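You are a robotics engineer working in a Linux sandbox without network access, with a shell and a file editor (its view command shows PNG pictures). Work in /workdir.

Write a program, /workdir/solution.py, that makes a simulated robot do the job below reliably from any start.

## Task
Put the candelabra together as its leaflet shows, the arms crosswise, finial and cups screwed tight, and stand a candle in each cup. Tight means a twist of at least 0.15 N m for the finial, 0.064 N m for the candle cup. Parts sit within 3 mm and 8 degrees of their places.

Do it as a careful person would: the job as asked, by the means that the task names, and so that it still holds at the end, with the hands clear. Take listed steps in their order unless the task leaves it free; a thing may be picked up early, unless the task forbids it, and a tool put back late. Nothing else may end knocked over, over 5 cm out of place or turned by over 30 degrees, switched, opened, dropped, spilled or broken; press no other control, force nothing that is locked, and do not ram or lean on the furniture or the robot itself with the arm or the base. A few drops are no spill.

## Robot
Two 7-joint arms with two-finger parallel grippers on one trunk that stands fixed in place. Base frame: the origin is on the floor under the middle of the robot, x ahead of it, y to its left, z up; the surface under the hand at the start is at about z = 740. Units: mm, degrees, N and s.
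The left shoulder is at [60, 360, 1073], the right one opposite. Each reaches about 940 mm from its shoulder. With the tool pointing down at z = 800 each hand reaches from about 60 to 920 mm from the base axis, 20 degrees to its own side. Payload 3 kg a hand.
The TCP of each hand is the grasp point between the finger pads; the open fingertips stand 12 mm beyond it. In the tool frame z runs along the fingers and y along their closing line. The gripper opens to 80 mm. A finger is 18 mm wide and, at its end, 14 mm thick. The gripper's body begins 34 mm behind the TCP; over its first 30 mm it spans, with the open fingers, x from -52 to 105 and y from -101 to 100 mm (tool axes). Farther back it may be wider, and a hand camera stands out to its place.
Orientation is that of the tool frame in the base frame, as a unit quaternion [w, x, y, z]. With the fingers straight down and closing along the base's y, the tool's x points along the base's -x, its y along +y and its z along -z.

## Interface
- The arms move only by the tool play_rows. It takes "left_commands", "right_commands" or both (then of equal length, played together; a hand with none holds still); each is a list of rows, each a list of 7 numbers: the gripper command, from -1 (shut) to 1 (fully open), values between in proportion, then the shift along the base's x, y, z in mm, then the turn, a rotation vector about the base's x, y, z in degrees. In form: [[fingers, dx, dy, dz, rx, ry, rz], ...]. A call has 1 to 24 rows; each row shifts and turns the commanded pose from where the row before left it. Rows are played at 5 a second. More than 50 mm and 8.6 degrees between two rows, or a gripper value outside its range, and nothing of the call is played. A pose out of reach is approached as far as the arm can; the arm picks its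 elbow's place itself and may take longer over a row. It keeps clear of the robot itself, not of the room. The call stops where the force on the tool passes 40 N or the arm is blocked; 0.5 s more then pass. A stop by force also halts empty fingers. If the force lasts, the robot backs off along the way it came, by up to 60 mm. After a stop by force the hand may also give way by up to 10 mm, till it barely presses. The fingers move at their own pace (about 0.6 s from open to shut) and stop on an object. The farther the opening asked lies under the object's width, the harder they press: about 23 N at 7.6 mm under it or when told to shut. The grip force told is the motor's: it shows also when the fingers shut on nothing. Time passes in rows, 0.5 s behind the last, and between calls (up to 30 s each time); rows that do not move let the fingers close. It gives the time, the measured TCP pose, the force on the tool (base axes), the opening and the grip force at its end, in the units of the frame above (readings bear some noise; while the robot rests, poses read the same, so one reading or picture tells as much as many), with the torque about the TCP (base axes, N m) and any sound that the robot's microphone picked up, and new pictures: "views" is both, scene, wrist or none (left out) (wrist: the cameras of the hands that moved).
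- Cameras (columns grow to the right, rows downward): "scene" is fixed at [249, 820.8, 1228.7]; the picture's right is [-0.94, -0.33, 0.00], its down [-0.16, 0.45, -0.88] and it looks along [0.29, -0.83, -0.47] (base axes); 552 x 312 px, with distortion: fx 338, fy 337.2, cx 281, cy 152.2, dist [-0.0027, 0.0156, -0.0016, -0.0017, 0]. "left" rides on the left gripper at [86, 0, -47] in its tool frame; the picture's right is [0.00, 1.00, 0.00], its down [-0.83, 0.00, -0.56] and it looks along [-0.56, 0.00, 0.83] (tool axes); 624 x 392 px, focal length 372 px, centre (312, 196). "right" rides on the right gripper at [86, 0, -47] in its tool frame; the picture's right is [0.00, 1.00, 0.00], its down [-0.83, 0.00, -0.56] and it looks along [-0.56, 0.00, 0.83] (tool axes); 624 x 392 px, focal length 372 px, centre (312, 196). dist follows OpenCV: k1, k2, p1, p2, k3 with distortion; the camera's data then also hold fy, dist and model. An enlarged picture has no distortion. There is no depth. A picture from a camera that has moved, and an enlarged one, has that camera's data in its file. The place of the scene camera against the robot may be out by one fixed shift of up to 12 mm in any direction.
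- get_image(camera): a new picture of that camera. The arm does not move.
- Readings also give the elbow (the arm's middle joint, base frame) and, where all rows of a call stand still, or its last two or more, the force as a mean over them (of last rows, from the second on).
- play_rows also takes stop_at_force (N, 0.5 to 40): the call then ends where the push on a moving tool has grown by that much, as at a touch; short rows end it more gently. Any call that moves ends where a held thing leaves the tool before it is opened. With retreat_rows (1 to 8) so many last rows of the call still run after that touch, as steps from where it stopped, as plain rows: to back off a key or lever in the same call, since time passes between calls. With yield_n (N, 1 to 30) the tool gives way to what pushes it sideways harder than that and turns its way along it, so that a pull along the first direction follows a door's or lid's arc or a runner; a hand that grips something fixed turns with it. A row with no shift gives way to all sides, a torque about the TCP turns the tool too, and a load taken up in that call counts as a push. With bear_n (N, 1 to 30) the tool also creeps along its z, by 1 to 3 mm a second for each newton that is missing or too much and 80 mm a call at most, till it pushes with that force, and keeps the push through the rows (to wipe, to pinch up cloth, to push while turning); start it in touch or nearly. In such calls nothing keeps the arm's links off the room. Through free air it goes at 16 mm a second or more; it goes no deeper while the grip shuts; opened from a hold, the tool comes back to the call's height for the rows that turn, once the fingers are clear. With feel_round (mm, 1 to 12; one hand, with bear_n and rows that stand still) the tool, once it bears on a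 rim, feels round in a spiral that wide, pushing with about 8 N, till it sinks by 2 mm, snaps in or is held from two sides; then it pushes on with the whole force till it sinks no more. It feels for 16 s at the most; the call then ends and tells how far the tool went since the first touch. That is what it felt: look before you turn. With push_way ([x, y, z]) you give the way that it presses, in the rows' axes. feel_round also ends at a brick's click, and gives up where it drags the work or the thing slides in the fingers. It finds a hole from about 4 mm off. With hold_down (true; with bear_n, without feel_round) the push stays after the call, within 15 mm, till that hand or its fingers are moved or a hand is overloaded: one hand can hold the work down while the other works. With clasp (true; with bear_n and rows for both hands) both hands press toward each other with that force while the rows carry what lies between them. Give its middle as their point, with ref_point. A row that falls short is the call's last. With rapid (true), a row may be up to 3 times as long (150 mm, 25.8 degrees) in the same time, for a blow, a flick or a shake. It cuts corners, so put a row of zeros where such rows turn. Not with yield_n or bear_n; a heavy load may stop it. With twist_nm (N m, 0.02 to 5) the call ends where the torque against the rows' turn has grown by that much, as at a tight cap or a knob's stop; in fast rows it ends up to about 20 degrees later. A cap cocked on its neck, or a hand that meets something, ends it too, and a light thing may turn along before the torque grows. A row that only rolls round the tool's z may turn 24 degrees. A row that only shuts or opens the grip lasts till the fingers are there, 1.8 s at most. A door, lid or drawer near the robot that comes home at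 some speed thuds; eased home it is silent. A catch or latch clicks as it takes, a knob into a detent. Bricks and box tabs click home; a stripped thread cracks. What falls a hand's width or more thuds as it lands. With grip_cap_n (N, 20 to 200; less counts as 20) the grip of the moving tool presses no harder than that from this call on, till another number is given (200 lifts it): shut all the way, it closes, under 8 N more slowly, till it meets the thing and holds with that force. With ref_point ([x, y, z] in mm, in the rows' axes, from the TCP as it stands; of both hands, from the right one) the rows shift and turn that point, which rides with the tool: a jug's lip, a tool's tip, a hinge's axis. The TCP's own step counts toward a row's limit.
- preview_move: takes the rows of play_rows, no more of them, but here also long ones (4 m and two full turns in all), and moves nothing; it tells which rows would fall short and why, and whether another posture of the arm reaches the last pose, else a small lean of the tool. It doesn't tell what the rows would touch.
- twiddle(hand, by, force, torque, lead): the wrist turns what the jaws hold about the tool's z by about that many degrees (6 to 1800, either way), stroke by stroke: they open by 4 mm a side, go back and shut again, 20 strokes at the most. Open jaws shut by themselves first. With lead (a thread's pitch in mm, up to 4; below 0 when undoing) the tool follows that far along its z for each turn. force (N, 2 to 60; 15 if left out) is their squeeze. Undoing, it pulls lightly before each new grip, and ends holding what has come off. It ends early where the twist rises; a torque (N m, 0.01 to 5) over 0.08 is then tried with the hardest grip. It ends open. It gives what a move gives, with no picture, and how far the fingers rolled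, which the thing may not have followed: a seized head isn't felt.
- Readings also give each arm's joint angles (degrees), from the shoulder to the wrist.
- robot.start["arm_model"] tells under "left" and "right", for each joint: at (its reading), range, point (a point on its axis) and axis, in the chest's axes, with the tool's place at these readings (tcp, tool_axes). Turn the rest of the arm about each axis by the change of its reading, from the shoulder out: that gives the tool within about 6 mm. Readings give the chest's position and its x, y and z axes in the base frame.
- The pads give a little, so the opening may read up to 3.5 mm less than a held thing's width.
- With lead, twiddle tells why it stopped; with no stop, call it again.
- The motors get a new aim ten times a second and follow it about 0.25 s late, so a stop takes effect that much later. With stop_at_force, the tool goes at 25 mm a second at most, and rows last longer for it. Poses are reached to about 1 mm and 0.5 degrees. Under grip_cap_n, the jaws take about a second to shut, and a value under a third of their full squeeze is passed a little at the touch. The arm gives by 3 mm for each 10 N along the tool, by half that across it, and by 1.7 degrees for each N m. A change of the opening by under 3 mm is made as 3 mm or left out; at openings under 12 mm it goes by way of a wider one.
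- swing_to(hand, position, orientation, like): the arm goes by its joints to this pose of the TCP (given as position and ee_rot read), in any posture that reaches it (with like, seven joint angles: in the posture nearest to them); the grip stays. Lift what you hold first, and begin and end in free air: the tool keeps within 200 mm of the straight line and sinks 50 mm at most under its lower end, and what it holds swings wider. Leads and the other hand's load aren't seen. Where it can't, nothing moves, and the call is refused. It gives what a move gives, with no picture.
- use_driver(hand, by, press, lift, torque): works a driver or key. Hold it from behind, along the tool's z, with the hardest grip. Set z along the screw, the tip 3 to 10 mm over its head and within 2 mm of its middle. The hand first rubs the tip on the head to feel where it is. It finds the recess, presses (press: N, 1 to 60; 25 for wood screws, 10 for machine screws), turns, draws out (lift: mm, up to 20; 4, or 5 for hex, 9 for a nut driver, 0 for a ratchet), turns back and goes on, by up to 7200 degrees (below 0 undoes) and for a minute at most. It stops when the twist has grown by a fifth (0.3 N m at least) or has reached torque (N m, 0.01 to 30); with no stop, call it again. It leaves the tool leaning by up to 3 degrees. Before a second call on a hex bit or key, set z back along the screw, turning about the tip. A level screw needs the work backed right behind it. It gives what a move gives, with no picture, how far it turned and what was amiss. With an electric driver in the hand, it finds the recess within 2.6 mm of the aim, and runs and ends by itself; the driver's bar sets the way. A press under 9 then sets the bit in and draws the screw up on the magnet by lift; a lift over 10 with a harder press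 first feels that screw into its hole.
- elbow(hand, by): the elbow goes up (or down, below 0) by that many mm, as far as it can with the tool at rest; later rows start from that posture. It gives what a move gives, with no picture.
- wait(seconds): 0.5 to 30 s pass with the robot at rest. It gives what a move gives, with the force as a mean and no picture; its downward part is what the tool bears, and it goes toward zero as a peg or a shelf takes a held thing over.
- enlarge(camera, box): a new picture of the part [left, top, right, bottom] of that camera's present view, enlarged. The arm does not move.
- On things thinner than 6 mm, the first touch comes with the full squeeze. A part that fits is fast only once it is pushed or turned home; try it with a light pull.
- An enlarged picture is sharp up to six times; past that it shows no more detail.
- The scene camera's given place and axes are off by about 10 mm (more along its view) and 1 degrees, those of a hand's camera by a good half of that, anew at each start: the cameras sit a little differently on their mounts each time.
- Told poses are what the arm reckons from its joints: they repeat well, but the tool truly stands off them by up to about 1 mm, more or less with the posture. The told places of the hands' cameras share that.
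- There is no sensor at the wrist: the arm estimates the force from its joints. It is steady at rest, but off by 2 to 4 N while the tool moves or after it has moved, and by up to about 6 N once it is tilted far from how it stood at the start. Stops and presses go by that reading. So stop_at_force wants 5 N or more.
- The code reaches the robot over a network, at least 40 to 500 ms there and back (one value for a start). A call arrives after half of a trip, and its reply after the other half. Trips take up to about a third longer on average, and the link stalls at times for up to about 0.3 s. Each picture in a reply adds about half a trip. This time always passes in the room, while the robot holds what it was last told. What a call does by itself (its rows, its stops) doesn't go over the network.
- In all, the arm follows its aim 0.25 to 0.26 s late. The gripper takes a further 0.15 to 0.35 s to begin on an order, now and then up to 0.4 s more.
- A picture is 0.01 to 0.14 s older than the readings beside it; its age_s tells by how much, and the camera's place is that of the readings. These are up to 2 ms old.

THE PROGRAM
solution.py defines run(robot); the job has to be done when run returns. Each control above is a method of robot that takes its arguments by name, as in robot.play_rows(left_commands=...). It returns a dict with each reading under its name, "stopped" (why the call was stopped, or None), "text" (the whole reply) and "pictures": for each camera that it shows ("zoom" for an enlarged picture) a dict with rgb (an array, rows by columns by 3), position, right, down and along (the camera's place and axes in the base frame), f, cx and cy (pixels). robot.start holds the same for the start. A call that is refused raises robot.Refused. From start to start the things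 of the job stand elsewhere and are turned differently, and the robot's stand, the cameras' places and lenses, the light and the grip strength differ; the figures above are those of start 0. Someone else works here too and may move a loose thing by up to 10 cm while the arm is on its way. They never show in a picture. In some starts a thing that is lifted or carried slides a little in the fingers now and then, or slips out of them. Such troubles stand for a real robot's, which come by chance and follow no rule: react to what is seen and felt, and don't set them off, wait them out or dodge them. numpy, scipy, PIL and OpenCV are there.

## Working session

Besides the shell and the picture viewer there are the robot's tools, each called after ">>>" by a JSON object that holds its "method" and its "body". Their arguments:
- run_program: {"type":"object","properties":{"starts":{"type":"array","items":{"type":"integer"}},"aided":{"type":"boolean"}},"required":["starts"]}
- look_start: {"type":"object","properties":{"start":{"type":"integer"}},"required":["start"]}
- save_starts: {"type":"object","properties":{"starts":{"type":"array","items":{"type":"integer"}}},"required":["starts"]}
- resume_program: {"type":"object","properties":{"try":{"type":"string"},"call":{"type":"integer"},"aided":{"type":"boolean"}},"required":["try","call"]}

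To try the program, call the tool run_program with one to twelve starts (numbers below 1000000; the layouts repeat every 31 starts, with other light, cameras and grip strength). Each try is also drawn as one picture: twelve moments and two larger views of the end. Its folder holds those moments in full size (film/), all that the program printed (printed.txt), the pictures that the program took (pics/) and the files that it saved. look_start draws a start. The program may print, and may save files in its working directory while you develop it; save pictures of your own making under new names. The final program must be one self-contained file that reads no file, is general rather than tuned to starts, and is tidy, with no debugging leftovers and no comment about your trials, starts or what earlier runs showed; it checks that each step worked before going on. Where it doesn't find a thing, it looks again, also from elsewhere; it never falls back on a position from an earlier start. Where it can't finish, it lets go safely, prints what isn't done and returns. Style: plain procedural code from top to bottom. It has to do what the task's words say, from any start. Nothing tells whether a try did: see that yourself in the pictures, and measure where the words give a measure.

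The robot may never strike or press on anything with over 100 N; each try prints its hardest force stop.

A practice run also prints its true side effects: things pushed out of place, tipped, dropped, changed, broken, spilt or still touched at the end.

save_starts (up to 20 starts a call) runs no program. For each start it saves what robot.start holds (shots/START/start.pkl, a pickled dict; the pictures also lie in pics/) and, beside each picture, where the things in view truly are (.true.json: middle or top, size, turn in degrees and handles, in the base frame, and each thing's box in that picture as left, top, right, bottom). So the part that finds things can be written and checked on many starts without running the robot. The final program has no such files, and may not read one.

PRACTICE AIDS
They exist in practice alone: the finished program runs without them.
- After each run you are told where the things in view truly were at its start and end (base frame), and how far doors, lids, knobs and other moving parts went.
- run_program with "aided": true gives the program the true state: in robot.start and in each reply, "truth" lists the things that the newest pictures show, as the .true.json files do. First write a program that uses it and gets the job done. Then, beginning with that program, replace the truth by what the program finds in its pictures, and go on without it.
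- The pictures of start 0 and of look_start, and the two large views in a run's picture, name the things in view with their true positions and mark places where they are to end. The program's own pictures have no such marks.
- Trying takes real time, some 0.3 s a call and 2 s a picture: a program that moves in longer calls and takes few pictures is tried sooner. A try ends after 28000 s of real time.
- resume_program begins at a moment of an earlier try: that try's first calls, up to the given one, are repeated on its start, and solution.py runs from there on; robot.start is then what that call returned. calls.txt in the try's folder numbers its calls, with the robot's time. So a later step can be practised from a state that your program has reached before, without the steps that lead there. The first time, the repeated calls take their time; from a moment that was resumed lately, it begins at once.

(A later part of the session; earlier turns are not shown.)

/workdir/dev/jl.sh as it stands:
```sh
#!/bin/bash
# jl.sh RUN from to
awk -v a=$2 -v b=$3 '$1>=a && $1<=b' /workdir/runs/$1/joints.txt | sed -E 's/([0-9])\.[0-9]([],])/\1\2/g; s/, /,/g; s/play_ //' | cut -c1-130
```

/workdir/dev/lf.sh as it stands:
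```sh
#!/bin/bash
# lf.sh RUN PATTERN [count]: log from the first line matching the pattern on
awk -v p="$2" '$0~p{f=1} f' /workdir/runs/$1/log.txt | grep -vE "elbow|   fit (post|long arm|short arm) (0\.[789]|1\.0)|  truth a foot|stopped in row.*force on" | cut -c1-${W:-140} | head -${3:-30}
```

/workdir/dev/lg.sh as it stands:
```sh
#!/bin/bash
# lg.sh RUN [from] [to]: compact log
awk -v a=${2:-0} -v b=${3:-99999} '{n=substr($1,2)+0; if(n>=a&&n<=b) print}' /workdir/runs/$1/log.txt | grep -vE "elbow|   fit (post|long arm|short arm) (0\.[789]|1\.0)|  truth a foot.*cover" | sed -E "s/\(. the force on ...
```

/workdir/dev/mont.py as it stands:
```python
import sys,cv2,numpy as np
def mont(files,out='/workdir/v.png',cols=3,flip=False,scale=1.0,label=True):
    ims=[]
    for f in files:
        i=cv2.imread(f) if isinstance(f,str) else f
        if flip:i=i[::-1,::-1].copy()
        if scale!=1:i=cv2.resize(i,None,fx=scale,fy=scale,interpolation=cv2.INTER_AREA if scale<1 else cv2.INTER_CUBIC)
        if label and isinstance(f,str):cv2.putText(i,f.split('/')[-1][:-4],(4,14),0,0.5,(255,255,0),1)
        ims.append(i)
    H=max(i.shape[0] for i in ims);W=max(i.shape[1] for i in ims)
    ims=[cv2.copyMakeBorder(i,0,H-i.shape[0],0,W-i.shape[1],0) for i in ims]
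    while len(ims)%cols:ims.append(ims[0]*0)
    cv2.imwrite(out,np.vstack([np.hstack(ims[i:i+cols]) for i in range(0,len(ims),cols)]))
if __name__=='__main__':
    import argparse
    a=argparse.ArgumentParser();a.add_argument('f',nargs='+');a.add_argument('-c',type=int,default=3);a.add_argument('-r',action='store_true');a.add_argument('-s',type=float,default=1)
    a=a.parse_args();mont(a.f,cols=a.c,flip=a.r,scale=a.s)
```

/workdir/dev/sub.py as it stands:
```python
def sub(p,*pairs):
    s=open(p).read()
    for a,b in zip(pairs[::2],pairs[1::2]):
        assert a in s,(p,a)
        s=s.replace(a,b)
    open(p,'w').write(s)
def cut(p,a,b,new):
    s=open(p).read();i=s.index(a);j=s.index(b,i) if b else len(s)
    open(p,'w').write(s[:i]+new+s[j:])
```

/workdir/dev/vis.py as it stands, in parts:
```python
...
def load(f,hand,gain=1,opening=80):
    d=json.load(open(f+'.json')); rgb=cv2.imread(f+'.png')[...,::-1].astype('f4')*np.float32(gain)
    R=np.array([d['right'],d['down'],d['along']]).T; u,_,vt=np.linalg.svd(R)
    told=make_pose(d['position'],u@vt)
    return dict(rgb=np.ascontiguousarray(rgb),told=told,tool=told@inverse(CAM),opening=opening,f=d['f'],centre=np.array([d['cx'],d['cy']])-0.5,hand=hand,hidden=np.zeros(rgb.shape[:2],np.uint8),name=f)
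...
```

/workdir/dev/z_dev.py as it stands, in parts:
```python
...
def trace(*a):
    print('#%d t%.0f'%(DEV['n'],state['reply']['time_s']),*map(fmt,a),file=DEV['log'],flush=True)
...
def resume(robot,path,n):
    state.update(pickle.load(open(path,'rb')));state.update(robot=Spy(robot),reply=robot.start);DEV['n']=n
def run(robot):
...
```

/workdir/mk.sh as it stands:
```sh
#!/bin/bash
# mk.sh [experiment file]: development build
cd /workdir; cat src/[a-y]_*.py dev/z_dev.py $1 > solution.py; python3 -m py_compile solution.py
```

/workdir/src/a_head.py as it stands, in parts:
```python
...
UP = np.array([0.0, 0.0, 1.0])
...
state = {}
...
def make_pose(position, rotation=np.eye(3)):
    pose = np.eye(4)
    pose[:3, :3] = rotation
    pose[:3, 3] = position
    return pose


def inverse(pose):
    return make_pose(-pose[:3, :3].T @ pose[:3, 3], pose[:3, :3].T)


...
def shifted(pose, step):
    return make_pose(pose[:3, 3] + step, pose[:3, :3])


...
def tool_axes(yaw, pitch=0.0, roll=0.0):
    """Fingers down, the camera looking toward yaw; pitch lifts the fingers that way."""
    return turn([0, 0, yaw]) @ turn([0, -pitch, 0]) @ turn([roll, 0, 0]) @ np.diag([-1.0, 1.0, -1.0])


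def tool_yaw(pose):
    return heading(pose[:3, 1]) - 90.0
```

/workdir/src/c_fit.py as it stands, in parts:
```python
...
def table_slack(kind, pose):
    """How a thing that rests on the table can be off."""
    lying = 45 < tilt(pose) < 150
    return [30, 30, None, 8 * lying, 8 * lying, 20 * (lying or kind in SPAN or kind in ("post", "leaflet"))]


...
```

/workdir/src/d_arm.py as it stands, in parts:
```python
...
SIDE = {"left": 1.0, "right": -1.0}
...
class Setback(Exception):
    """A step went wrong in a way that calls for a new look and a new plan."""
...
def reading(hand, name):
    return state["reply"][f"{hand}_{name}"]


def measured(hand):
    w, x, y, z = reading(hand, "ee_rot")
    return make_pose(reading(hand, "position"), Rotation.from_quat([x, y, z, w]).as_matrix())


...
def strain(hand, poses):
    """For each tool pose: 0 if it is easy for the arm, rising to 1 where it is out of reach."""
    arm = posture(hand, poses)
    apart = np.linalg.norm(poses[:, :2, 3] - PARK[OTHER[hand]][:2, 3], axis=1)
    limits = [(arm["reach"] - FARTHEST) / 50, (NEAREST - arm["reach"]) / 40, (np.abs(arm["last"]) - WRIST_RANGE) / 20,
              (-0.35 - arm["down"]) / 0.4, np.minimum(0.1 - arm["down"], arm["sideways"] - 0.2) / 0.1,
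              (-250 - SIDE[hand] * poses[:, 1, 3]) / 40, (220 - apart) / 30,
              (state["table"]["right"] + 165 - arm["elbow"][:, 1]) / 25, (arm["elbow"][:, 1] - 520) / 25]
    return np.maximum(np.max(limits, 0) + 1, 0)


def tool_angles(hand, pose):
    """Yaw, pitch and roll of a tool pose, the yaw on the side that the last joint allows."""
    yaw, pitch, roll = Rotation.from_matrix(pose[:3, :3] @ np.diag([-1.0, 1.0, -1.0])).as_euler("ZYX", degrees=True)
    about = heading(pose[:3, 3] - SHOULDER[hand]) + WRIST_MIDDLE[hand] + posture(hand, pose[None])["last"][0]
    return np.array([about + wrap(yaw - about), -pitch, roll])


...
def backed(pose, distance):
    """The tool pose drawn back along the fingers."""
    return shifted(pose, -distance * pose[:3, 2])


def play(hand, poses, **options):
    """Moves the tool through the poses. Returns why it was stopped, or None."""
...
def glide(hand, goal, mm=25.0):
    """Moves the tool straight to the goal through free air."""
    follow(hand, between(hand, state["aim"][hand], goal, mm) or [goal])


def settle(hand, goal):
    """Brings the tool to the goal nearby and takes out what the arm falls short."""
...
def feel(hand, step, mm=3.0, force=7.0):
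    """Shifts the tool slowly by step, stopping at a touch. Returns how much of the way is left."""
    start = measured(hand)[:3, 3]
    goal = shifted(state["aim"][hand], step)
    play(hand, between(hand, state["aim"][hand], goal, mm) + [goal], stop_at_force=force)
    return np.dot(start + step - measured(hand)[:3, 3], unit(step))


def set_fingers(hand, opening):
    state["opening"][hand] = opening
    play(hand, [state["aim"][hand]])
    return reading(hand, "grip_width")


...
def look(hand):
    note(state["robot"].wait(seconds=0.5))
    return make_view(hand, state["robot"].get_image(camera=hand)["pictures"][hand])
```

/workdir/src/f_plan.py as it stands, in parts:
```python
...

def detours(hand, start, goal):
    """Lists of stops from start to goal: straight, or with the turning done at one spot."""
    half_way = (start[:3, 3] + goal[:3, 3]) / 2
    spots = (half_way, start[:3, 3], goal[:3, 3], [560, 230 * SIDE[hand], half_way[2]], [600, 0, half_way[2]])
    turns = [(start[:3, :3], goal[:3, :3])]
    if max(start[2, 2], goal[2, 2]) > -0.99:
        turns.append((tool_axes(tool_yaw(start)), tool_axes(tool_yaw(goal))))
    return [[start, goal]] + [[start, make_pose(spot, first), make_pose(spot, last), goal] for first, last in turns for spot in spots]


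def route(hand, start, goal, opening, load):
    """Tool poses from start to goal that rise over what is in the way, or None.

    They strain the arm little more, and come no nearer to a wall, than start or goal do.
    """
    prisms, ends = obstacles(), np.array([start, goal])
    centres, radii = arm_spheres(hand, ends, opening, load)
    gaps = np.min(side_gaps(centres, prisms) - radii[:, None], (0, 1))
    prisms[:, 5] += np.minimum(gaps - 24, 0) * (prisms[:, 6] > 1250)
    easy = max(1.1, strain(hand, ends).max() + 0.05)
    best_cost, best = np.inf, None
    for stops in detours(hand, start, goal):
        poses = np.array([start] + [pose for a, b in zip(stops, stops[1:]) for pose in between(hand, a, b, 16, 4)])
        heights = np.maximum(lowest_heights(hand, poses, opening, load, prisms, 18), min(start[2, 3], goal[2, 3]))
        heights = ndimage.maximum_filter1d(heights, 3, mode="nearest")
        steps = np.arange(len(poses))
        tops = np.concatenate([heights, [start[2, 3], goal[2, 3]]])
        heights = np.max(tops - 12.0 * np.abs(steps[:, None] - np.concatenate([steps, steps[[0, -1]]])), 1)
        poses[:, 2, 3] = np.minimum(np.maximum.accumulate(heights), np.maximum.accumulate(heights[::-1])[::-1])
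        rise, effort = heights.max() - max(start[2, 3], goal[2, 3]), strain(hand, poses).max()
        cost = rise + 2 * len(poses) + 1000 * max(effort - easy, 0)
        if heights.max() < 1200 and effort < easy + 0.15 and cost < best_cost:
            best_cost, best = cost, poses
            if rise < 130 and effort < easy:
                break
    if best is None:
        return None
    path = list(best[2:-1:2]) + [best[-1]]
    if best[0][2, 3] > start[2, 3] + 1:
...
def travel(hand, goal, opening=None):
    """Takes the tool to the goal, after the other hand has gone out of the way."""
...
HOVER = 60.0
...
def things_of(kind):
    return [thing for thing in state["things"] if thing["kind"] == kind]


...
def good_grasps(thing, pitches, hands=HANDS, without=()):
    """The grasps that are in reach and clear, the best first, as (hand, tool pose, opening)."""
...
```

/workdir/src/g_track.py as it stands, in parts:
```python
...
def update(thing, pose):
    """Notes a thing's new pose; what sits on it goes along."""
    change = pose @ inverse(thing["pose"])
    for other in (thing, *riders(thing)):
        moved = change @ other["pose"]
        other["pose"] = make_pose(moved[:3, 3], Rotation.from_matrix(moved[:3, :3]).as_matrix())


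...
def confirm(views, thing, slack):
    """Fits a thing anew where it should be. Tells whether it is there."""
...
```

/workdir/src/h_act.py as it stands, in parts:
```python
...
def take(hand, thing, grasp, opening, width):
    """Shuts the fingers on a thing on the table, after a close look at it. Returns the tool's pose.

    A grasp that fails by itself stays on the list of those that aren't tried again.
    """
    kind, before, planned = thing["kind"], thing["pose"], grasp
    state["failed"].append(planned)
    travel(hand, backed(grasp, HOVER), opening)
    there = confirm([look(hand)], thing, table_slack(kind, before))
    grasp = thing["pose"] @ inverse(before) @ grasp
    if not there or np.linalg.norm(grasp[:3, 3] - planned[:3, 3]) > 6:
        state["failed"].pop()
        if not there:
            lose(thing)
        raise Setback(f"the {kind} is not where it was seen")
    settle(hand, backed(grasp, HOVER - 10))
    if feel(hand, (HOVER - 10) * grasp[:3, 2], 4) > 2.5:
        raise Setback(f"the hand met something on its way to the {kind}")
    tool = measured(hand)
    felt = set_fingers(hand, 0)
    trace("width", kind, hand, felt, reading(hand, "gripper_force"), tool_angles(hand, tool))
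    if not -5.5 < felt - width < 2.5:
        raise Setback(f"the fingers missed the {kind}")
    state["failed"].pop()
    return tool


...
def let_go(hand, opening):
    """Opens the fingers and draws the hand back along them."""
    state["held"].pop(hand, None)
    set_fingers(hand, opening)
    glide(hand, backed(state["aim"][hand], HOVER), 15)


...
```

```bash
cd /workdir/dev; W=150 ./lf.sh 026_start31 "CHECKPOINT short" 14; n=$(grep "CHECKPOINT short" ../runs/026_start31/log.txt | cut -d' ' -f1 | tr -d '#'); ./jl.sh 026_start31 $n $((n+16)); grep -n "collar" ../runs/026_start3[0-9]/log.txt ../runs/02[2-5]*/log.txt | grep width | grep -vE ", -?0\.[0-9], -?0\.[0-9]\]" | cut -c8-120; ls ../runs/026_start31/pics | awk -F_ -v n=$n '$1>n && $1<n+40' | grep png | tr '\n' ' '
```

```text
#302 t517 CHECKPOINT short arm
#302 t517 shift collar left <909.8,215.6,740.0 y164.0 t0.0> <720.0,200.0,740.0 y104.0 t0.0>
#307 t530    fit collar 1.00 [0.7, 0.2, 0.0] <910.5,215.8,740.0 y164.0 t0.0>
#312 t540 width collar left 0.00 20.00 [129.6, -45.1, -0.9]
#312 t540 PRINT setback: the fingers missed the collar
#321 t557    gone collar <910.5,215.8,740.0 y164.0 t0.0>
#321 t557    found collar <961.8,235.6,740.0 y167.8 t0.0> 0.75 {'collar': 1}
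#321 t557 PRINT setback: there is no way to take the collar
#327 t566 PRINT setback: there is no way to take the collar
#333 t575 PRINT setback: there is no way to take the collar
#339 t584 PRINT setback: there is no way to take the collar
#345 t594 PRINT setback: there is no way to take the collar
#351 t603 PRINT setback: there is no way to take the collar
#351 t603 PRINT not finished, as there is no way to take the collar; not in place: 1 x collar, 1 x finial, 4 x cup, 4 x candle
303 l 522 [668,46,850] [11,-20,-0] e [315,209,1211] j [35,51,-16,74,24,76,24] F [1,-0,-0] -0.04 w 54.9
304 swing l 524 [668,46,849] [10,-20,0] e [329,240,1215] j [24,50,0,74,12,74,30] F [-0,-0,-0] 0.06 w 54.9
305 l 529 [882,248,799] [130,-45,-0] e [380,335,1134] j [4,64,3,65,63,32,84] F [1,-1,-2] 0.03 w 54.9
308 l 532 [887,242,792] [130,-45,-0] e [382,333,1122] j [4,67,2,62,62,32,85] F [1,0,-0] -0.01 w 54.9
309 l 533 [887,242,791] [130,-45,-0] e [382,333,1121] j [4,67,2,62,62,32,85] F [1,0,-0] -0.03 w 54.9
310 l 534 [887,242,792] [130,-45,-0] e [382,333,1122] j [4,67,2,62,62,32,85] F [1,-0,-0] -0.01 w 54.9
311 l 538 [910,215,759] [129,-45,-0] e [383,319,1045] j [7,80,0,43,58,34,94] F [1,-2,-0] 0.0 w 54.9
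312 l 540 [910,216,759] [129,-45,-0] e [383,319,1045] j [7,80,0,43,58,34,94] F [1,-2,-0] -0.01 w 0.0
313 l 541 [910,216,759] [129,-45,-0] e [383,319,1045] j [7,80,0,43,58,34,94] F [1,-2,-0] -0.03 w 14.1
314 l 544 [883,248,801] [129,-45,-0] e [380,336,1136] j [3,64,3,66,63,31,84] F [0,-1,-1] 0.0 w 14.1
315 l 550 [590,248,1039] [0,0,0] e [145,342,1388] j [16,1,-4,122,0,57,12] F [0,-0,-0] -0.05 w 14.1
316 l 551 [590,248,1039] [0,-0,0] e [146,342,1388] j [16,1,-4,122,0,57,12] F [0,-0,-1] -0.06 w 14.1
/026_start31/log.txt:116:#312 t540 width collar left 0.00 20.00 [129.6, -45.1, -0.9]
/022_start2/log.txt:53:#244 t327 width collar 30.20 27.00
/022_start4/log.txt:58:#253 t390 width collar 30.10 45.00
/022_start5/log.txt:47:#221 t316 width collar 29.40 41.00
303_left.png 313_left.png 320_left.png 329_left.png 333_left.png 
```

```bash
cd /workdir/dev; python3 - <<'E'
from sub import *
H='/workdir/src/h_act.py';G='/workdir/src/g_track.py';I='/workdir/src/i_job.py';E_='/workdir/src/e_find.py'
sub(H,'''    if feel(hand, (HOVER - 10) * grasp[:3, 2], 4) > 2.5:
        raise Setback(f"the hand met something on its way to the {kind}")
    tool = measured(hand)
''','''    feel(hand, (HOVER - 10) * grasp[:3, 2], 4)
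    for _ in range(2):
        short = grasp[:3, 3] - measured(hand)[:3, 3]
        if 1 < np.linalg.norm(short) < 6:
            feel(hand, short, 1)
    tool = measured(hand)
    if np.linalg.norm(grasp[:3, 3] - tool[:3, 3]) > 2.8:
        raise Setback(f"the hand met something on its way to the {kind}")
''')
sub('z_dev.py',"state.update(pickle.load(open(path,'rb')));","state.update(awkward=[]);state.update(pickle.load(open(path,'rb')));")
E
cat > x_collar.py <<'E'
def experiment(robot):
    resume(robot,'/workdir/runs/026_start31/cp_302.pkl',302)
    t=things_of('collar')[0]
    for dz in (None,0,1,2):
        hand,grasp,opening=good_grasps(t,(-45,))[0]
        travel(hand,backed(grasp,HOVER),opening)
        before=t['pose'];confirm([look(hand)],t,table_slack('collar',before));grasp=t['pose']@inverse(before)@grasp
        settle(hand,backed(grasp,50));feel(hand,50*grasp[:3,2],4)
        for _ in range(2):
            short=grasp[:3,3]-measured(hand)[:3,3];trace('short',short)
            if 0.5<np.linalg.norm(short)<6: feel(hand,short,1)
        trace('at',measured(hand),grasp)
        if dz is None:
            trace('left',feel(hand,-UP*6,0.5,5),measured(hand),reading(hand,'ft_force'))
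            glide(hand,shifted(state['aim'][hand],UP*0.7))
        else: glide(hand,shifted(state['aim'][hand],UP*dz))
        trace('dz',dz,measured(hand),'width',set_fingers(hand,0))
        look(hand)
        glide(hand,shifted(state['aim'][hand],UP*10));trace('lifted',reading(hand,'grip_width'));look(hand)
        glide(hand,shifted(state['aim'][hand],-UP*10))
        let_go(hand,opening)
        if not confirm([look(hand)],t,table_slack('collar',before)): break
E
cd ..; ./mk.sh dev/x_collar.py
```

```text
(no output)
```

>>> {"method": "resume_program", "body": {"try": "runs/026_start31", "call": 302, "aided": true}}

```text
start 31: the program ran to its end; ended at 557 s after 24 calls; force stops 0; side effects: none; picture: runs/027_start31/film.png
truly, at the start (base frame, mm): candelabra foot middle [473.0, -125.0, 813.0], turned 38.0 degrees; bell cover middle [663.0, 113.0, 758.0], turned -69.0 degrees; long arm middle [793.0, 25.0, 752.0], turned -80.0 degrees; black bead middle [414.0, 169.0, 758.0], turned -18.0 degrees; short arm middle [491.0, 376.0, 751.0], turned -131.0 degrees; collar middle [911.0, 215.0, 746.0], turned -116.0 degrees; votive candle middle [700.0, -264.0, 763.0], turned -98.0 degrees; votive candle middle [646.0, -329.0, 763.0], turned 46.0 degrees; votive candle middle [707.0, -431.0, 763.0], turned 80.0 degrees; votive candle middle [642.0, -516.0, 763.0], turned 11.0 degrees; finial middle [629.0, 307.0, 753.0], turned 16.0 degrees; candle cup middle [600.0, 27.0, 759.0], turned -20.0 degrees; candle cup middle [568.0, -259.0, 759.0], turned -1.0 degrees; candle cup middle [425.0, -412.0, 759.0], turned -144.0 degrees; candle cup middle [767.0, -146.0, 759.0], turned -3.0 degrees
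truly, at the end (base frame, mm): candelabra foot middle [491.0, -121.0, 813.0], turned 0.0 degrees; bell cover middle [491.0, -120.0, 778.0], turned -66.0 degrees; long arm middle [491.0, -121.0, 808.0], turned -178.0 degrees; black bead middle [491.0, -121.0, 828.0], turned -16.0 degrees; short arm middle [491.0, -121.0, 857.0], turned -88.0 degrees; collar middle [964.0, 235.0, 746.0], turned -119.0 degrees; votive candle middle [700.0, -264.0, 763.0], turned -98.0 degrees; votive candle middle [646.0, -329.0, 763.0], turned 46.0 degrees; votive candle middle [707.0, -431.0, 763.0], turned 80.0 degrees; finial middle [629.0, 307.0, 753.0], turned 16.0 degrees; candle cup middle [600.0, 27.0, 759.0], turned -20.0 degrees; candle cup middle [568.0, -259.0, 759.0], turned -1.0 degrees; candle cup middle [425.0, -412.0, 759.0], turned -144.0 degrees; candle cup middle [767.0, -146.0, 759.0], turned -3.0 degrees; candelabra leaflet middle [954.0, -40.0, 873.0], turned -90.0 degrees; mug middle [900.0, 615.0, 809.0], turned 70.0 degrees
```

```bash
cd /workdir/dev; ./lg.sh 027_start31; ./jl.sh 027_start31 303 330 | cut -c1-60; ls ../runs/027_start31/pics | grep png | tail -5; python3 mont.py $(ls ../runs/027_start31/pics/*left.png | tail -4) -c 2
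```

```text
#307 t530    fit collar 1.00 [0.8, 0.1, 0.0] <910.5,215.7,740.0 y164.0 t0.0>
#311 t534    reply ["stopped in row 14 (left force
#311 t538 short [0.2, 0.4, -3.1]
#312 t539 short [-0.8, -0.1, -2.6]
#313 t541 at <911.3,215.9,758.6 y-49.0 t134.6> <910.5,215.7,756.3 y-50.0 t135.0>
#314 t541    reply ["stopped in row 7 (left force
#314 t543 left 4.70 <910.2,216.5,757.3 y-48.8 t134.6> [1.9, -1.4, -0.6]
#316 t546 dz None <909.4,216.2,758.9 y-49.6 t134.7> width 0.00
#319 t549 lifted 0.00
#326 t556    fit collar 0.00 none None
303 l 522 [668,47,850] [11,-20,0] e [315,209,1210] j [35,51,
304 swing l 523 [668,46,850] [11,-20,0] e [329,240,1214] j [
305 l 528 [882,248,798] [130,-45,-0] e [380,336,1134] j [4,6
308 l 531 [888,243,792] [130,-45,-0] e [382,333,1121] j [4,6
309 l 533 [887,242,791] [130,-45,-0] e [382,332,1121] j [4,6
310 l 534 [887,243,791] [130,-45,-0] e [382,333,1121] j [4,6
311 l 538 [910,215,759] [129,-45,-0] e [383,319,1045] j [7,8
312 l 539 [911,215,758] [129,-45,-1] e [383,319,1043] j [7,8
313 l 541 [911,215,758] [129,-45,-1] e [383,319,1043] j [7,8
314 l 543 [910,216,757] [129,-45,-1] e [383,320,1045] j [7,8
315 l 544 [909,216,758] [129,-45,-0] e [383,320,1047] j [7,8
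316 l 546 [909,216,758] [129,-45,-0] e [383,320,1047] j [7,8
319 l 549 [909,216,769] [129,-45,-0] e [384,320,1058] j [7,7
322 l 552 [909,216,758] [129,-45,-0] e [383,320,1046] j [7,8
323 l 554 [909,216,758] [129,-45,-0] e [383,320,1046] j [7,8
324 l 555 [881,248,801] [129,-45,-0] e [379,337,1138] j [3,6
346_left.png
352_left.png
363_left.png
366_left.png
372_left.png
```

View /workdir/v.png

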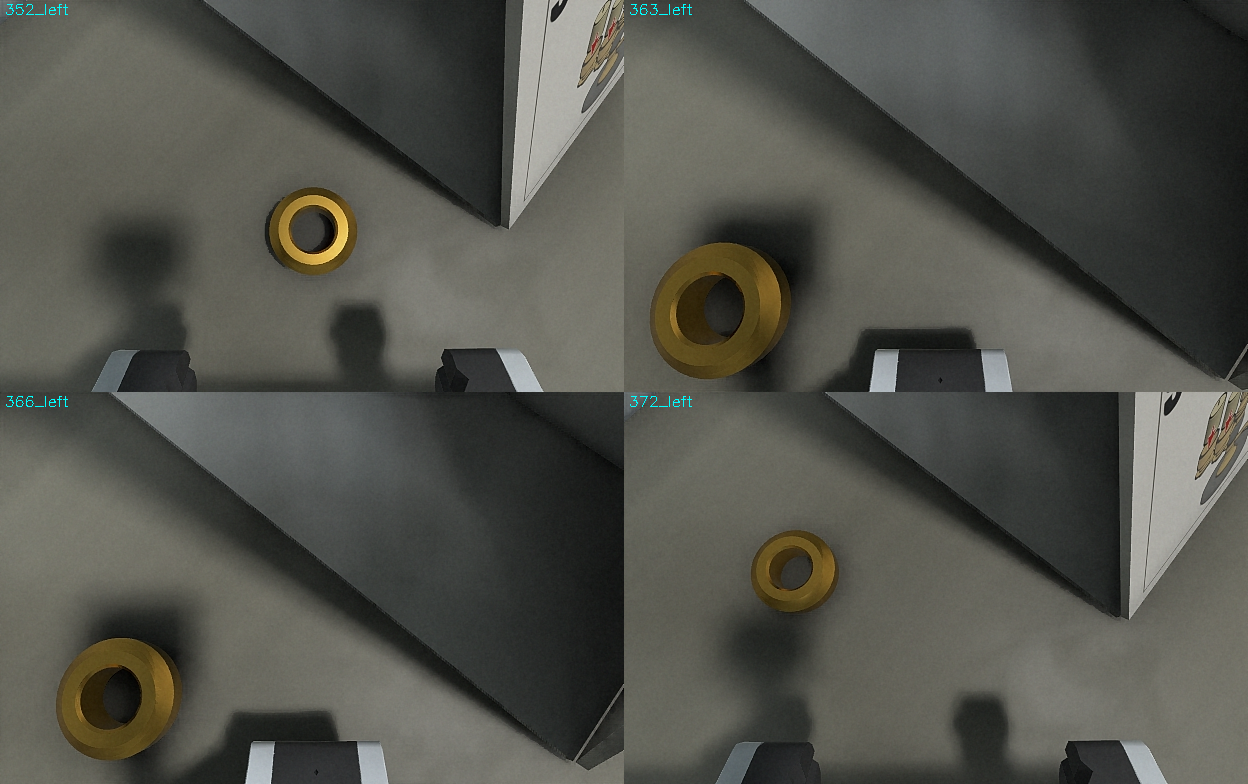

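```bash
cd /workdir/dev; awk '$1>=310 && $1<=323' ../runs/027_start31/joints.txt | cut -c1-190; grep -E "^#31[1-4].*reply" ../runs/027_start31/log.txt; grep -E "^ *31[1-4]" ../runs/027_start31/calls.txt | cut -c1-400
```

```text
310 play_ l 534 [887.5, 243.3, 791.0] [130.2, -45.1, -0.1] e [382, 333, 1121] j [4, 67, 2, 62, 62, 32, 85] F [3.3, -1.8, -1.6] -0.14 w 54.9
311 play_ l 538 [910.3, 215.3, 759.4] [129.9, -45.2, -0.4] e [383, 319, 1045] j [7, 80, 0, 43, 58, 34, 94] F [1.2, -2.0, -0.3] 0.08 w 54.9
312 play_ l 539 [911.3, 215.8, 758.9] [129.5, -45.2, -1.0] e [383, 319, 1043] j [7, 81, 0, 43, 58, 34, 94] F [-1.0, -1.8, 5.3] 0.11 w 54.6
313 play_ l 541 [911.3, 215.9, 758.6] [129.1, -45.4, -1.3] e [383, 319, 1043] j [7, 81, 0, 43, 58, 34, 93] F [-0.5, -2.6, 7.8] 0.03 w 54.6
314 play_ l 543 [910.2, 216.5, 757.3] [129.2, -45.4, -1.4] e [383, 320, 1045] j [7, 80, 1, 44, 58, 33, 93] F [1.9, -1.4, -0.6] 0.02 w 54.9
315 play_ l 544 [909.4, 216.2, 758.9] [129.8, -45.3, -0.4] e [383, 320, 1047] j [7, 80, 1, 44, 58, 34, 93] F [1.8, -1.0, -2.2] 0.0 w 54.9
316 play_ l 546 [909.4, 216.2, 758.9] [129.8, -45.3, -0.4] e [383, 320, 1047] j [7, 80, 1, 44, 58, 34, 93] F [1.9, -1.0, -2.2] -0.04 w 0.0
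319 play_ l 549 [909.8, 216.1, 769.5] [129.7, -45.3, -0.6] e [384, 320, 1058] j [7, 78, 1, 46, 58, 34, 93] F [2.2, -2.0, -0.7] -0.12 w 0.0
322 play_ l 552 [909.6, 216.4, 758.7] [129.8, -45.1, -0.5] e [383, 320, 1046] j [7, 80, 1, 44, 58, 34, 94] F [2.0, -2.4, -0.4] 0.03 w 0.0
323 play_ l 554 [909.6, 216.3, 758.7] [129.8, -45.1, -0.5] e [383, 320, 1046] j [7, 80, 1, 44, 58, 34, 94] F [2.1, -2.4, -0.5] 0.02 w 54.9
#311 t534    reply ["stopped in row 14 (left hand): the force on the tool changed by as much as was asked; the commanded pose now lies on the row's line, as far along as the tool got"]
#314 t541    reply ["stopped in row 7 (left hand): the force on the tool changed by as much as was asked; the commanded pose now lies on the row's line, as far along as the tool got"]
311 537.6 s play_rows
312 539.4 s play_rows
313 541.0 s play_rows
314 543.2 s play_rows
```

```bash
cd /workdir/dev; cat > x_touch.py <<'E'
def experiment(robot):
    resume(robot,'/workdir/runs/026_start31/cp_302.pkl',302)
    hand='left'
    for xy,yaw,pitch in (((760,300),0,0),((760,300),0,15),((760,300),0,30),((760,300),170,-15),((760,300),170,-30),((760,300),170,-45),((760,300),170,-60),((890,380),170,-45),((890,380),135,-45),((760,300),130,-45)):
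        p=make_pose([*xy,775],tool_axes(yaw,pitch))
        travel(hand,shifted(p,UP*30),55);settle(hand,p)
        feel(hand,-UP*28,1.0,7)
        trace('touch',xy,yaw,pitch,measured(hand),tool_angles(hand,measured(hand)),reading(hand,'ft_force'),reading(hand,'grip_width'),'model',740+12*np.cos(np.radians(pitch))+9*np.sin(np.radians(abs(pitch))))
        glide(hand,shifted(p,UP*30))
E
cd ..; ./mk.sh dev/x_touch.py
```

```text
(no output)
```

>>> {"method": "resume_program", "body": {"try": "runs/026_start31", "call": 302, "aided": true}}

```text
start 31: the program ran to its end; ended at 600 s after 34 calls; force stops 0; side effects: none; picture: runs/028_start31/film.png
truly, at the start (base frame, mm): candelabra foot middle [473.0, -125.0, 813.0], turned 38.0 degrees; bell cover middle [663.0, 113.0, 758.0], turned -69.0 degrees; long arm middle [793.0, 25.0, 752.0], turned -80.0 degrees; black bead middle [414.0, 169.0, 758.0], turned -18.0 degrees; short arm middle [491.0, 376.0, 751.0], turned -131.0 degrees; collar middle [911.0, 215.0, 746.0], turned -116.0 degrees; votive candle middle [700.0, -264.0, 763.0], turned -98.0 degrees; votive candle middle [646.0, -329.0, 763.0], turned 46.0 degrees; votive candle middle [707.0, -431.0, 763.0], turned 80.0 degrees; votive candle middle [642.0, -516.0, 763.0], turned 11.0 degrees; finial middle [629.0, 307.0, 753.0], turned 16.0 degrees; candle cup middle [600.0, 27.0, 759.0], turned -20.0 degrees; candle cup middle [568.0, -259.0, 759.0], turned -1.0 degrees; candle cup middle [425.0, -412.0, 759.0], turned -144.0 degrees; candle cup middle [767.0, -146.0, 759.0], turned -3.0 degrees
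truly, at the end (base frame, mm): candelabra foot middle [491.0, -121.0, 813.0], turned 0.0 degrees; bell cover middle [491.0, -120.0, 778.0], turned -66.0 degrees; long arm middle [491.0, -121.0, 808.0], turned -178.0 degrees; black bead middle [491.0, -121.0, 828.0], turned -16.0 degrees; short arm middle [491.0, -121.0, 857.0], turned -88.0 degrees; votive candle middle [700.0, -264.0, 763.0], turned -98.0 degrees; votive candle middle [646.0, -329.0, 763.0], turned 46.0 degrees; votive candle middle [707.0, -431.0, 763.0], turned 80.0 degrees; votive candle middle [642.0, -516.0, 763.0], turned 11.0 degrees; finial middle [627.0, 310.0, 753.0], turned 111.0 degrees; candle cup middle [600.0, 27.0, 759.0], turned -20.0 degrees; candle cup middle [568.0, -259.0, 759.0], turned -1.0 degrees; candle cup middle [425.0, -412.0, 759.0], turned -144.0 degrees; candle cup middle [767.0, -146.0, 759.0], turned -3.0 degrees; mug middle [900.0, 615.0, 809.0], turned 70.0 degrees; candelabra leaflet middle [954.0, -40.0, 873.0], turned -90.0 degrees
Traceback (most recent call last):
  File "solution.py", line 1891, in run
    try: experiment(robot) if 'experiment' in globals() else _run(Spy(robot))
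         ~~~~~~~~~~^^^^^^^
  File "solution.py", line 1898, in experiment
    travel(hand,shifted(p,UP*30),55);settle(hand,p)
    ~~~~~~^^^^^^^^^^^^^^^^^^^^^^^^^^
  File "solution.py", line 934, in travel
    follow(hand, path)
    ~~~~~~^^^^^^^^^^^^
  File "solution.py", line 561, in follow
    raise Setback(stopped)
<run_path>.Setback: out of reach
```

```bash
cd /workdir/dev; grep -E "touch" ../runs/028_start31/log.txt | cut -c1-170; cat ../runs/028_start31/printed.txt | tail -5
```

```text
#311 t538 touch (760, 300) 0 0 <760.2,299.8,751.2 y-179.9 t179.8> [0.1, -0.1, -0.1] [0.0, -0.7, -0.6] 54.90 model 752.00
#318 t553 touch (760, 300) 0 15 <759.9,300.2,753.1 y179.9 t164.8> [-0.1, 15.2, -0.1] [1.3, 0.2, -0.3] 54.90 model 753.92
#324 t564 touch (760, 300) 0 30 <759.7,299.5,765.1 y-179.7 t150.3> [0.3, 29.7, -0.2] [0.2, -1.3, 0.1] 54.90 model 754.89
#332 t586 touch (760, 300) 170 -15 <759.8,300.4,753.6 y-10.2 t165.7> [-190.2, -14.3, 0.1] [-0.1, -0.8, -1.7] 54.90 model 753.92
    follow(hand, path)
    ~~~~~~^^^^^^^^^^^^
  File "solution.py", line 561, in follow
    raise Setback(stopped)
<run_path>.Setback: out of reach
```

```bash
cd /workdir/dev; tail -4 ../runs/028_start31/log.txt | cut -c1-300; ./jl.sh 028_start31 320 340
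```

```text
#324 t564 touch (760, 300) 0 30 <759.7,299.5,765.1 y-179.7 t150.3> [0.3, 29.7, -0.2] [0.2, -1.3, 0.1] 54.90 model 754.89
#332 t584    reply ["stopped in row 5 (left hand): the force on the tool changed by as much as was asked; the commanded pose now lies on the row's line, as far along as the tool got"]
#332 t586 touch (760, 300) 170 -15 <759.8,300.4,753.6 y-10.2 t165.7> [-190.2, -14.3, 0.1] [-0.1, -0.8, -1.7] 54.90 model 753.92
#336 t599    reply ['left hand out of reach, approached as far as the arm can: row 3 (row 3: joint 7 at its end (1 is at the shoulder); short by 0.0 mm and 4.0 degrees)']
320 l 556 [760,299,804] [-0,29,0] e [334,321,1246] j [10,44,-5,110,-2,-3,9] F [0,-1,-0] 0.04 w 54.9
321 l 558 [760,299,774] [-0,29,0] e [346,319,1225] j [10,48,-5,108,-2,-5,10] F [0,-0,0] 0.06 w 54.9
322 l 559 [760,300,774] [-0,29,0] e [346,319,1225] j [10,48,-5,108,-2,-5,10] F [0,-0,0] 0.06 w 54.9
323 l 560 [760,300,774] [-0,29,0] e [346,319,1225] j [10,48,-5,108,-2,-5,10] F [0,-0,0] 0.07 w 54.9
324 l 564 [759,299,765] [0,29,-0] e [349,319,1219] j [10,49,-5,107,-2,-5,10] F [0,-1,0] 0.05 w 54.9
325 l 566 [759,300,805] [-0,30,0] e [334,320,1246] j [10,44,-5,110,-2,-4,9] F [0,-0,-1] -0.03 w 54.9
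326 l 571 [759,301,813] [-142,-3,-0] e [346,441,1209] j [-26,54,38,89,-43,50,-113] F [0,-1,-0] 0.07 w 54.9
327 l 574 [759,300,805] [-190,-14,0] e [336,475,1205] j [-33,55,42,97,-56,34,-153] F [0,-0,-0] -0.02 w 54.9
328 l 576 [759,300,775] [-190,-14,0] e [344,476,1186] j [-32,58,40,96,-60,33,-151] F [1,-1,-1] 0.05 w 54.9
329 l 577 [760,299,774] [-190,-14,0] e [344,475,1185] j [-32,58,40,95,-60,33,-151] F [0,-0,-0] -0.01 w 54.9
330 l 578 [760,299,775] [-190,-14,0] e [344,475,1185] j [-32,58,40,95,-60,33,-151] F [0,-0,-0] 0.01 w 54.9
331 l 584 [760,300,753] [-190,-14,0] e [350,473,1172] j [-31,61,39,94,-61,32,-151] F [-0,-0,3] 0.09 w 54.9
332 l 586 [759,300,753] [-190,-14,0] e [350,473,1172] j [-31,61,39,94,-61,32,-151] F [-0,-0,-1] 0.04 w 54.9
333 l 587 [760,299,805] [-190,-14,-0] e [336,475,1205] j [-33,55,42,97,-58,34,-152] F [1,-1,-1] 0.04 w 54.9
334 l 593 [760,299,813] [-21,-22,0] e [379,350,1140] j [-2,64,16,55,-20,85,-8] F [0,0,-0] -0.1 w 54.9
335 l 599 [760,300,813] [162,-29,0] e [330,313,1250] j [10,42,-1,105,54,6,119] F [0,-1,-1] 0.01 w 54.9
336 l 600 [760,300,813] [-186,-30,0] e [302,185,1206] j [46,55,-42,101,89,22,119] F [0,-1,-0] 0.14 w 54.9
```

```bash
cd /workdir/dev; python3 - <<'E'
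from sub import *
F='/workdir/src/f_plan.py';D='/workdir/src/d_arm.py'
cut(F,'def detours','def route','''def detours(hand, start, goal):
    """Lists of stops from start to goal: straight, or with the turning done at one spot.

    Turning a slanted tool sends the elbow wandering, so that comes last and at a price.
    """
    half_way = (start[:3, 3] + goal[:3, 3]) / 2
    spots = (half_way, start[:3, 3], goal[:3, 3], [560, 230 * SIDE[hand], half_way[2]], [600, 0, half_way[2]])

    def turning(first, last):
        return [[start, make_pose(spot, first), make_pose(spot, last), goal] for spot in spots]

    plain = [[start, goal]] + turning(start[:3, :3], goal[:3, :3])
    if max(start[2, 2], goal[2, 2]) < -0.99:
        return [(0, stops) for stops in plain]
    price = 2 * abs(tool_angles(hand, start)[0] - tool_angles(hand, goal)[0])
    upright = turning(tool_axes(tool_yaw(start)), tool_axes(tool_yaw(goal)))
    return sorted([(price, stops) for stops in plain] + [(40, stops) for stops in upright], key=lambda entry: entry[0])


''')
sub(F,'    for stops in detours(hand, start, goal):','    for price, stops in detours(hand, start, goal):','cost = rise + 2 * len(poses) +','cost = price + rise + 2 * len(poses) +')
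sub(D,'np.minimum(0.1 - arm["down"], arm["sideways"] - 0.2) / 0.1,','np.minimum(0.2 - arm["down"], arm["sideways"] - 0.15) / 0.15,')
E
cat > x_touch.py <<'E'
def experiment(robot):
    resume(robot,'/workdir/runs/026_start31/cp_302.pkl',302)
    hand='left'
    for xy,yaw,pitch in (((880,400),170,-30),((880,400),170,-45),((880,400),170,-52),((880,400),170,-60),((890,380),135,-45),((850,380),0,30),((850,380),0,38),((910,216),130,-45)):
        p=make_pose([*xy,775],tool_axes(yaw,pitch))
        try: travel(hand,shifted(p,UP*30),55);settle(hand,p)
        except Setback as e: trace('no',xy,yaw,pitch,e);continue
        t0=np.array(reading(hand,'ft_torque'));f0=np.array(reading(hand,'ft_force'))
        feel(hand,-UP*28,1.0,7)
        z=measured(hand)[2,3]
        play(hand,[shifted(state['aim'][hand],-UP*2.5)]*3)
        trace('touch',xy,yaw,pitch,z,tool_angles(hand,measured(hand)),reading(hand,'ft_force')-f0,str(np.round(reading(hand,'ft_torque')-t0,2)),reading(hand,'grip_width'),'model',740+12*np.cos(np.radians(pitch))+9*np.sin(np.radians(abs(pitch))))
        if xy[0]==910: look(hand);state['robot'].enlarge(camera='scene',box=[60,60,200,140])
        glide(hand,shifted(p,UP*30))
E
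cd ..; ./mk.sh dev/x_touch.py
```

```text
(no output)
```

>>> {"method": "resume_program", "body": {"try": "runs/026_start31", "call": 302, "aided": false}}

```text
start 31: the program ran to its end; ended at 647 s after 55 calls; force stops 0; side effects: none; picture: runs/029_start31/film.png
truly, at the start (base frame, mm): candelabra foot middle [473.0, -125.0, 813.0], turned 38.0 degrees; bell cover middle [663.0, 113.0, 758.0], turned -69.0 degrees; long arm middle [793.0, 25.0, 752.0], turned -80.0 degrees; black bead middle [414.0, 169.0, 758.0], turned -18.0 degrees; short arm middle [491.0, 376.0, 751.0], turned -131.0 degrees; collar middle [911.0, 215.0, 746.0], turned -116.0 degrees; votive candle middle [700.0, -264.0, 763.0], turned -98.0 degrees; votive candle middle [646.0, -329.0, 763.0], turned 46.0 degrees; votive candle middle [707.0, -431.0, 763.0], turned 80.0 degrees; votive candle middle [642.0, -516.0, 763.0], turned 11.0 degrees; finial middle [629.0, 307.0, 753.0], turned 16.0 degrees; candle cup middle [600.0, 27.0, 759.0], turned -20.0 degrees; candle cup middle [568.0, -259.0, 759.0], turned -1.0 degrees; candle cup middle [425.0, -412.0, 759.0], turned -144.0 degrees; candle cup middle [767.0, -146.0, 759.0], turned -3.0 degrees
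truly, at the end (base frame, mm): candelabra foot middle [491.0, -121.0, 813.0], turned 0.0 degrees; bell cover middle [491.0, -120.0, 778.0], turned -66.0 degrees; long arm middle [491.0, -121.0, 808.0], turned -178.0 degrees; black bead middle [491.0, -121.0, 828.0], turned -16.0 degrees; short arm middle [491.0, -121.0, 857.0], turned -88.0 degrees; collar middle [911.0, 215.0, 746.0], turned -116.0 degrees; votive candle middle [700.0, -264.0, 763.0], turned -98.0 degrees; votive candle middle [646.0, -329.0, 763.0], turned 46.0 degrees; votive candle middle [707.0, -431.0, 763.0], turned 80.0 degrees; finial middle [653.0, 260.0, 753.0], turned 119.0 degrees; candle cup middle [600.0, 27.0, 759.0], turned -20.0 degrees; candle cup middle [568.0, -259.0, 759.0], turned -1.0 degrees; candle cup middle [425.0, -412.0, 759.0], turned -144.0 degrees; candle cup middle [767.0, -146.0, 759.0], turned -3.0 degrees; candelabra leaflet middle [954.0, -40.0, 873.0], turned -90.0 degrees; mug middle [900.0, 615.0, 809.0], turned 70.0 degrees
```

```bash
cd /workdir/dev; grep -E "touch| no " ../runs/029_start31/log.txt | cut -c1-170; cat ../runs/029_start31/printed.txt | tail -5;  python3 mont.py $(ls ../runs/029_start31/pics/*.png | tail -2) -c 2
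```

```text
#313 t544 touch (880, 400) 170 -30 753.90 [-189.9, -30.3, 0.2] [-1.9, -1.0, 6.8] [0.05 0.24 0.14] 54.90 model 754.89
#314 t545 no (880, 400) 170 -45 the left hand finds no free way
#315 t548 no (880, 400) 170 -52 out of reach
#320 t560 no (880, 400) 170 -60 stopped in row 4 (left hand): the arm was blocked (forearm on something outside); the commanded pose is now the measured one
#320 t560 no (890, 380) 135 -45 the left hand finds no free way
#333 t593 touch (850, 380) 0 30 754.20 [-0.1, 30.1, -0.1] [-2.4, 1.1, 6.5] [ 0.07  0.04 -0.05] 54.90 model 754.89
#340 t606 touch (850, 380) 0 38 759.60 [-0.1, 37.7, 0.0] [0.3, 1.7, 3.3] [-0.16  0.22 -0.16] 54.90 model 755.00
#353 t643 touch (910, 216) 130 -45 754.10 [130.0, -45.0, 0.2] [-3.0, 0.7, 7.6] [ 0.18  0.27 -0.05] 55.20 model 754.85
```

View /workdir/v.png

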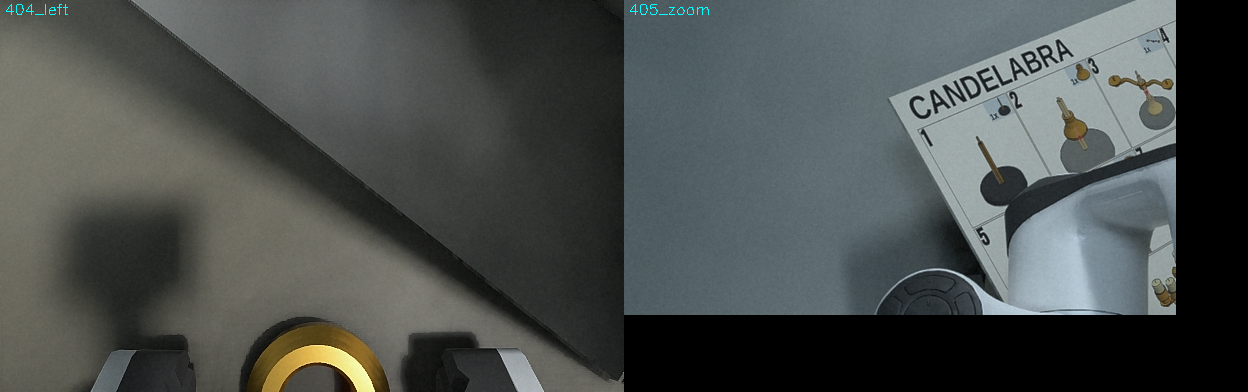

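```bash
cd /workdir/dev; cat > x_collar.py <<'E'
def experiment(robot):
    resume(robot,'/workdir/runs/026_start31/cp_302.pkl',302)
    t=things_of('collar')[0]
    for dz in (0,1.5):
        hand,grasp,opening=good_grasps(t,(-45,))[0]
        travel(hand,backed(grasp,HOVER),opening)
        before=t['pose'];confirm([look(hand)],t,table_slack('collar',before));grasp=t['pose']@inverse(before)@grasp
        settle(hand,backed(grasp,50))
        for k in range(5):
            feel(hand,10*grasp[:3,2],4);trace('at',measured(hand),reading(hand,'ft_force'))
            if not confirm([look(hand)],t,table_slack('collar',before)): trace('gone')
        glide(hand,shifted(state['aim'][hand],UP*dz))
        trace('dz',dz,measured(hand),'width',set_fingers(hand,0))
        glide(hand,shifted(state['aim'][hand],UP*10));trace('lifted',reading(hand,'grip_width'));look(hand)
        glide(hand,shifted(state['aim'][hand],-UP*10))
        let_go(hand,opening)
        if not confirm([look(hand)],t,table_slack('collar',before)): break
E
cd ..; ./mk.sh dev/x_collar.py
```

```text
(no output)
```

>>> {"method": "resume_program", "body": {"try": "runs/026_start31", "call": 302, "aided": true}}

```text
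start 31: the program ran to its end; ended at 563 s after 33 calls; force stops 0; side effects: none; picture: runs/030_start31/film.png
truly, at the start (base frame, mm): candelabra foot middle [473.0, -125.0, 813.0], turned 38.0 degrees; bell cover middle [663.0, 113.0, 758.0], turned -69.0 degrees; long arm middle [793.0, 25.0, 752.0], turned -80.0 degrees; black bead middle [414.0, 169.0, 758.0], turned -18.0 degrees; short arm middle [491.0, 376.0, 751.0], turned -131.0 degrees; collar middle [911.0, 215.0, 746.0], turned -116.0 degrees; votive candle middle [700.0, -264.0, 763.0], turned -98.0 degrees; votive candle middle [646.0, -329.0, 763.0], turned 46.0 degrees; votive candle middle [707.0, -431.0, 763.0], turned 80.0 degrees; votive candle middle [642.0, -516.0, 763.0], turned 11.0 degrees; finial middle [629.0, 307.0, 753.0], turned 16.0 degrees; candle cup middle [600.0, 27.0, 759.0], turned -20.0 degrees; candle cup middle [568.0, -259.0, 759.0], turned -1.0 degrees; candle cup middle [425.0, -412.0, 759.0], turned -144.0 degrees; candle cup middle [767.0, -146.0, 759.0], turned -3.0 degrees
truly, at the end (base frame, mm): candelabra foot middle [491.0, -121.0, 813.0], turned 0.0 degrees; bell cover middle [491.0, -120.0, 778.0], turned -66.0 degrees; long arm middle [491.0, -121.0, 808.0], turned -178.0 degrees; black bead middle [491.0, -121.0, 828.0], turned -16.0 degrees; short arm middle [491.0, -121.0, 857.0], turned -88.0 degrees; collar middle [962.0, 235.0, 746.0], turned -119.0 degrees; votive candle middle [700.0, -264.0, 763.0], turned -98.0 degrees; votive candle middle [646.0, -329.0, 763.0], turned 46.0 degrees; votive candle middle [707.0, -431.0, 763.0], turned 80.0 degrees; finial middle [629.0, 307.0, 753.0], turned 16.0 degrees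; candle cup middle [600.0, 27.0, 759.0], turned -20.0 degrees; candle cup middle [568.0, -259.0, 759.0], turned -1.0 degrees; candle cup middle [425.0, -412.0, 759.0], turned -144.0 degrees; candle cup middle [767.0, -146.0, 759.0], turned -3.0 degrees; candelabra leaflet middle [954.0, -40.0, 873.0], turned -90.0 degrees; mug middle [900.0, 615.0, 809.0], turned 70.0 degrees
```

```bash
cd /workdir/dev; ./lg.sh 030_start31; cat ../runs/030_start31/printed.txt | tail -5;  python3 mont.py $(ls ../runs/030_start31/pics/*.png | awk -F/ '$5+0>345' | head -8) -c 4 -s 0.6
```

```text
#307 t530    fit collar 1.00 [0.6, 0.1, 0.0] <910.4,215.7,740.0 y164.0 t0.0>
#311 t536 at <892.5,237.4,784.8 y-50.0 t135.2> [1.3, -1.4, -1.0]
#313 t537    fit collar 0.00 none None
#313 t537 gone
#314 t539 at <896.6,231.1,777.6 y-50.0 t135.1> [1.5, -1.5, 0.6]
#316 t540    fit collar 0.00 none None
#316 t540 gone
#317 t542 at <901.0,225.7,770.3 y-50.0 t135.2> [2.0, -2.0, 0.0]
#319 t544    fit collar 0.00 none None
#319 t544 gone
#320 t546 at <905.9,221.3,763.1 y-50.0 t135.2> [1.2, -0.8, -1.2]
#322 t547    fit collar 0.00 none None
#322 t547 gone
#323 t547    reply ["stopped in row 4 (left force
#323 t549 at <910.5,215.8,760.1 y-49.4 t135.0> [1.5, -1.5, -0.5]
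#325 t550    fit collar 0.00 none None
#325 t550 gone
#327 t554 dz 0 <910.6,216.0,760.2 y-50.3 t135.0> width 0.00
#328 t555 lifted 0.00
#335 t562    fit collar 0.00 none None
```

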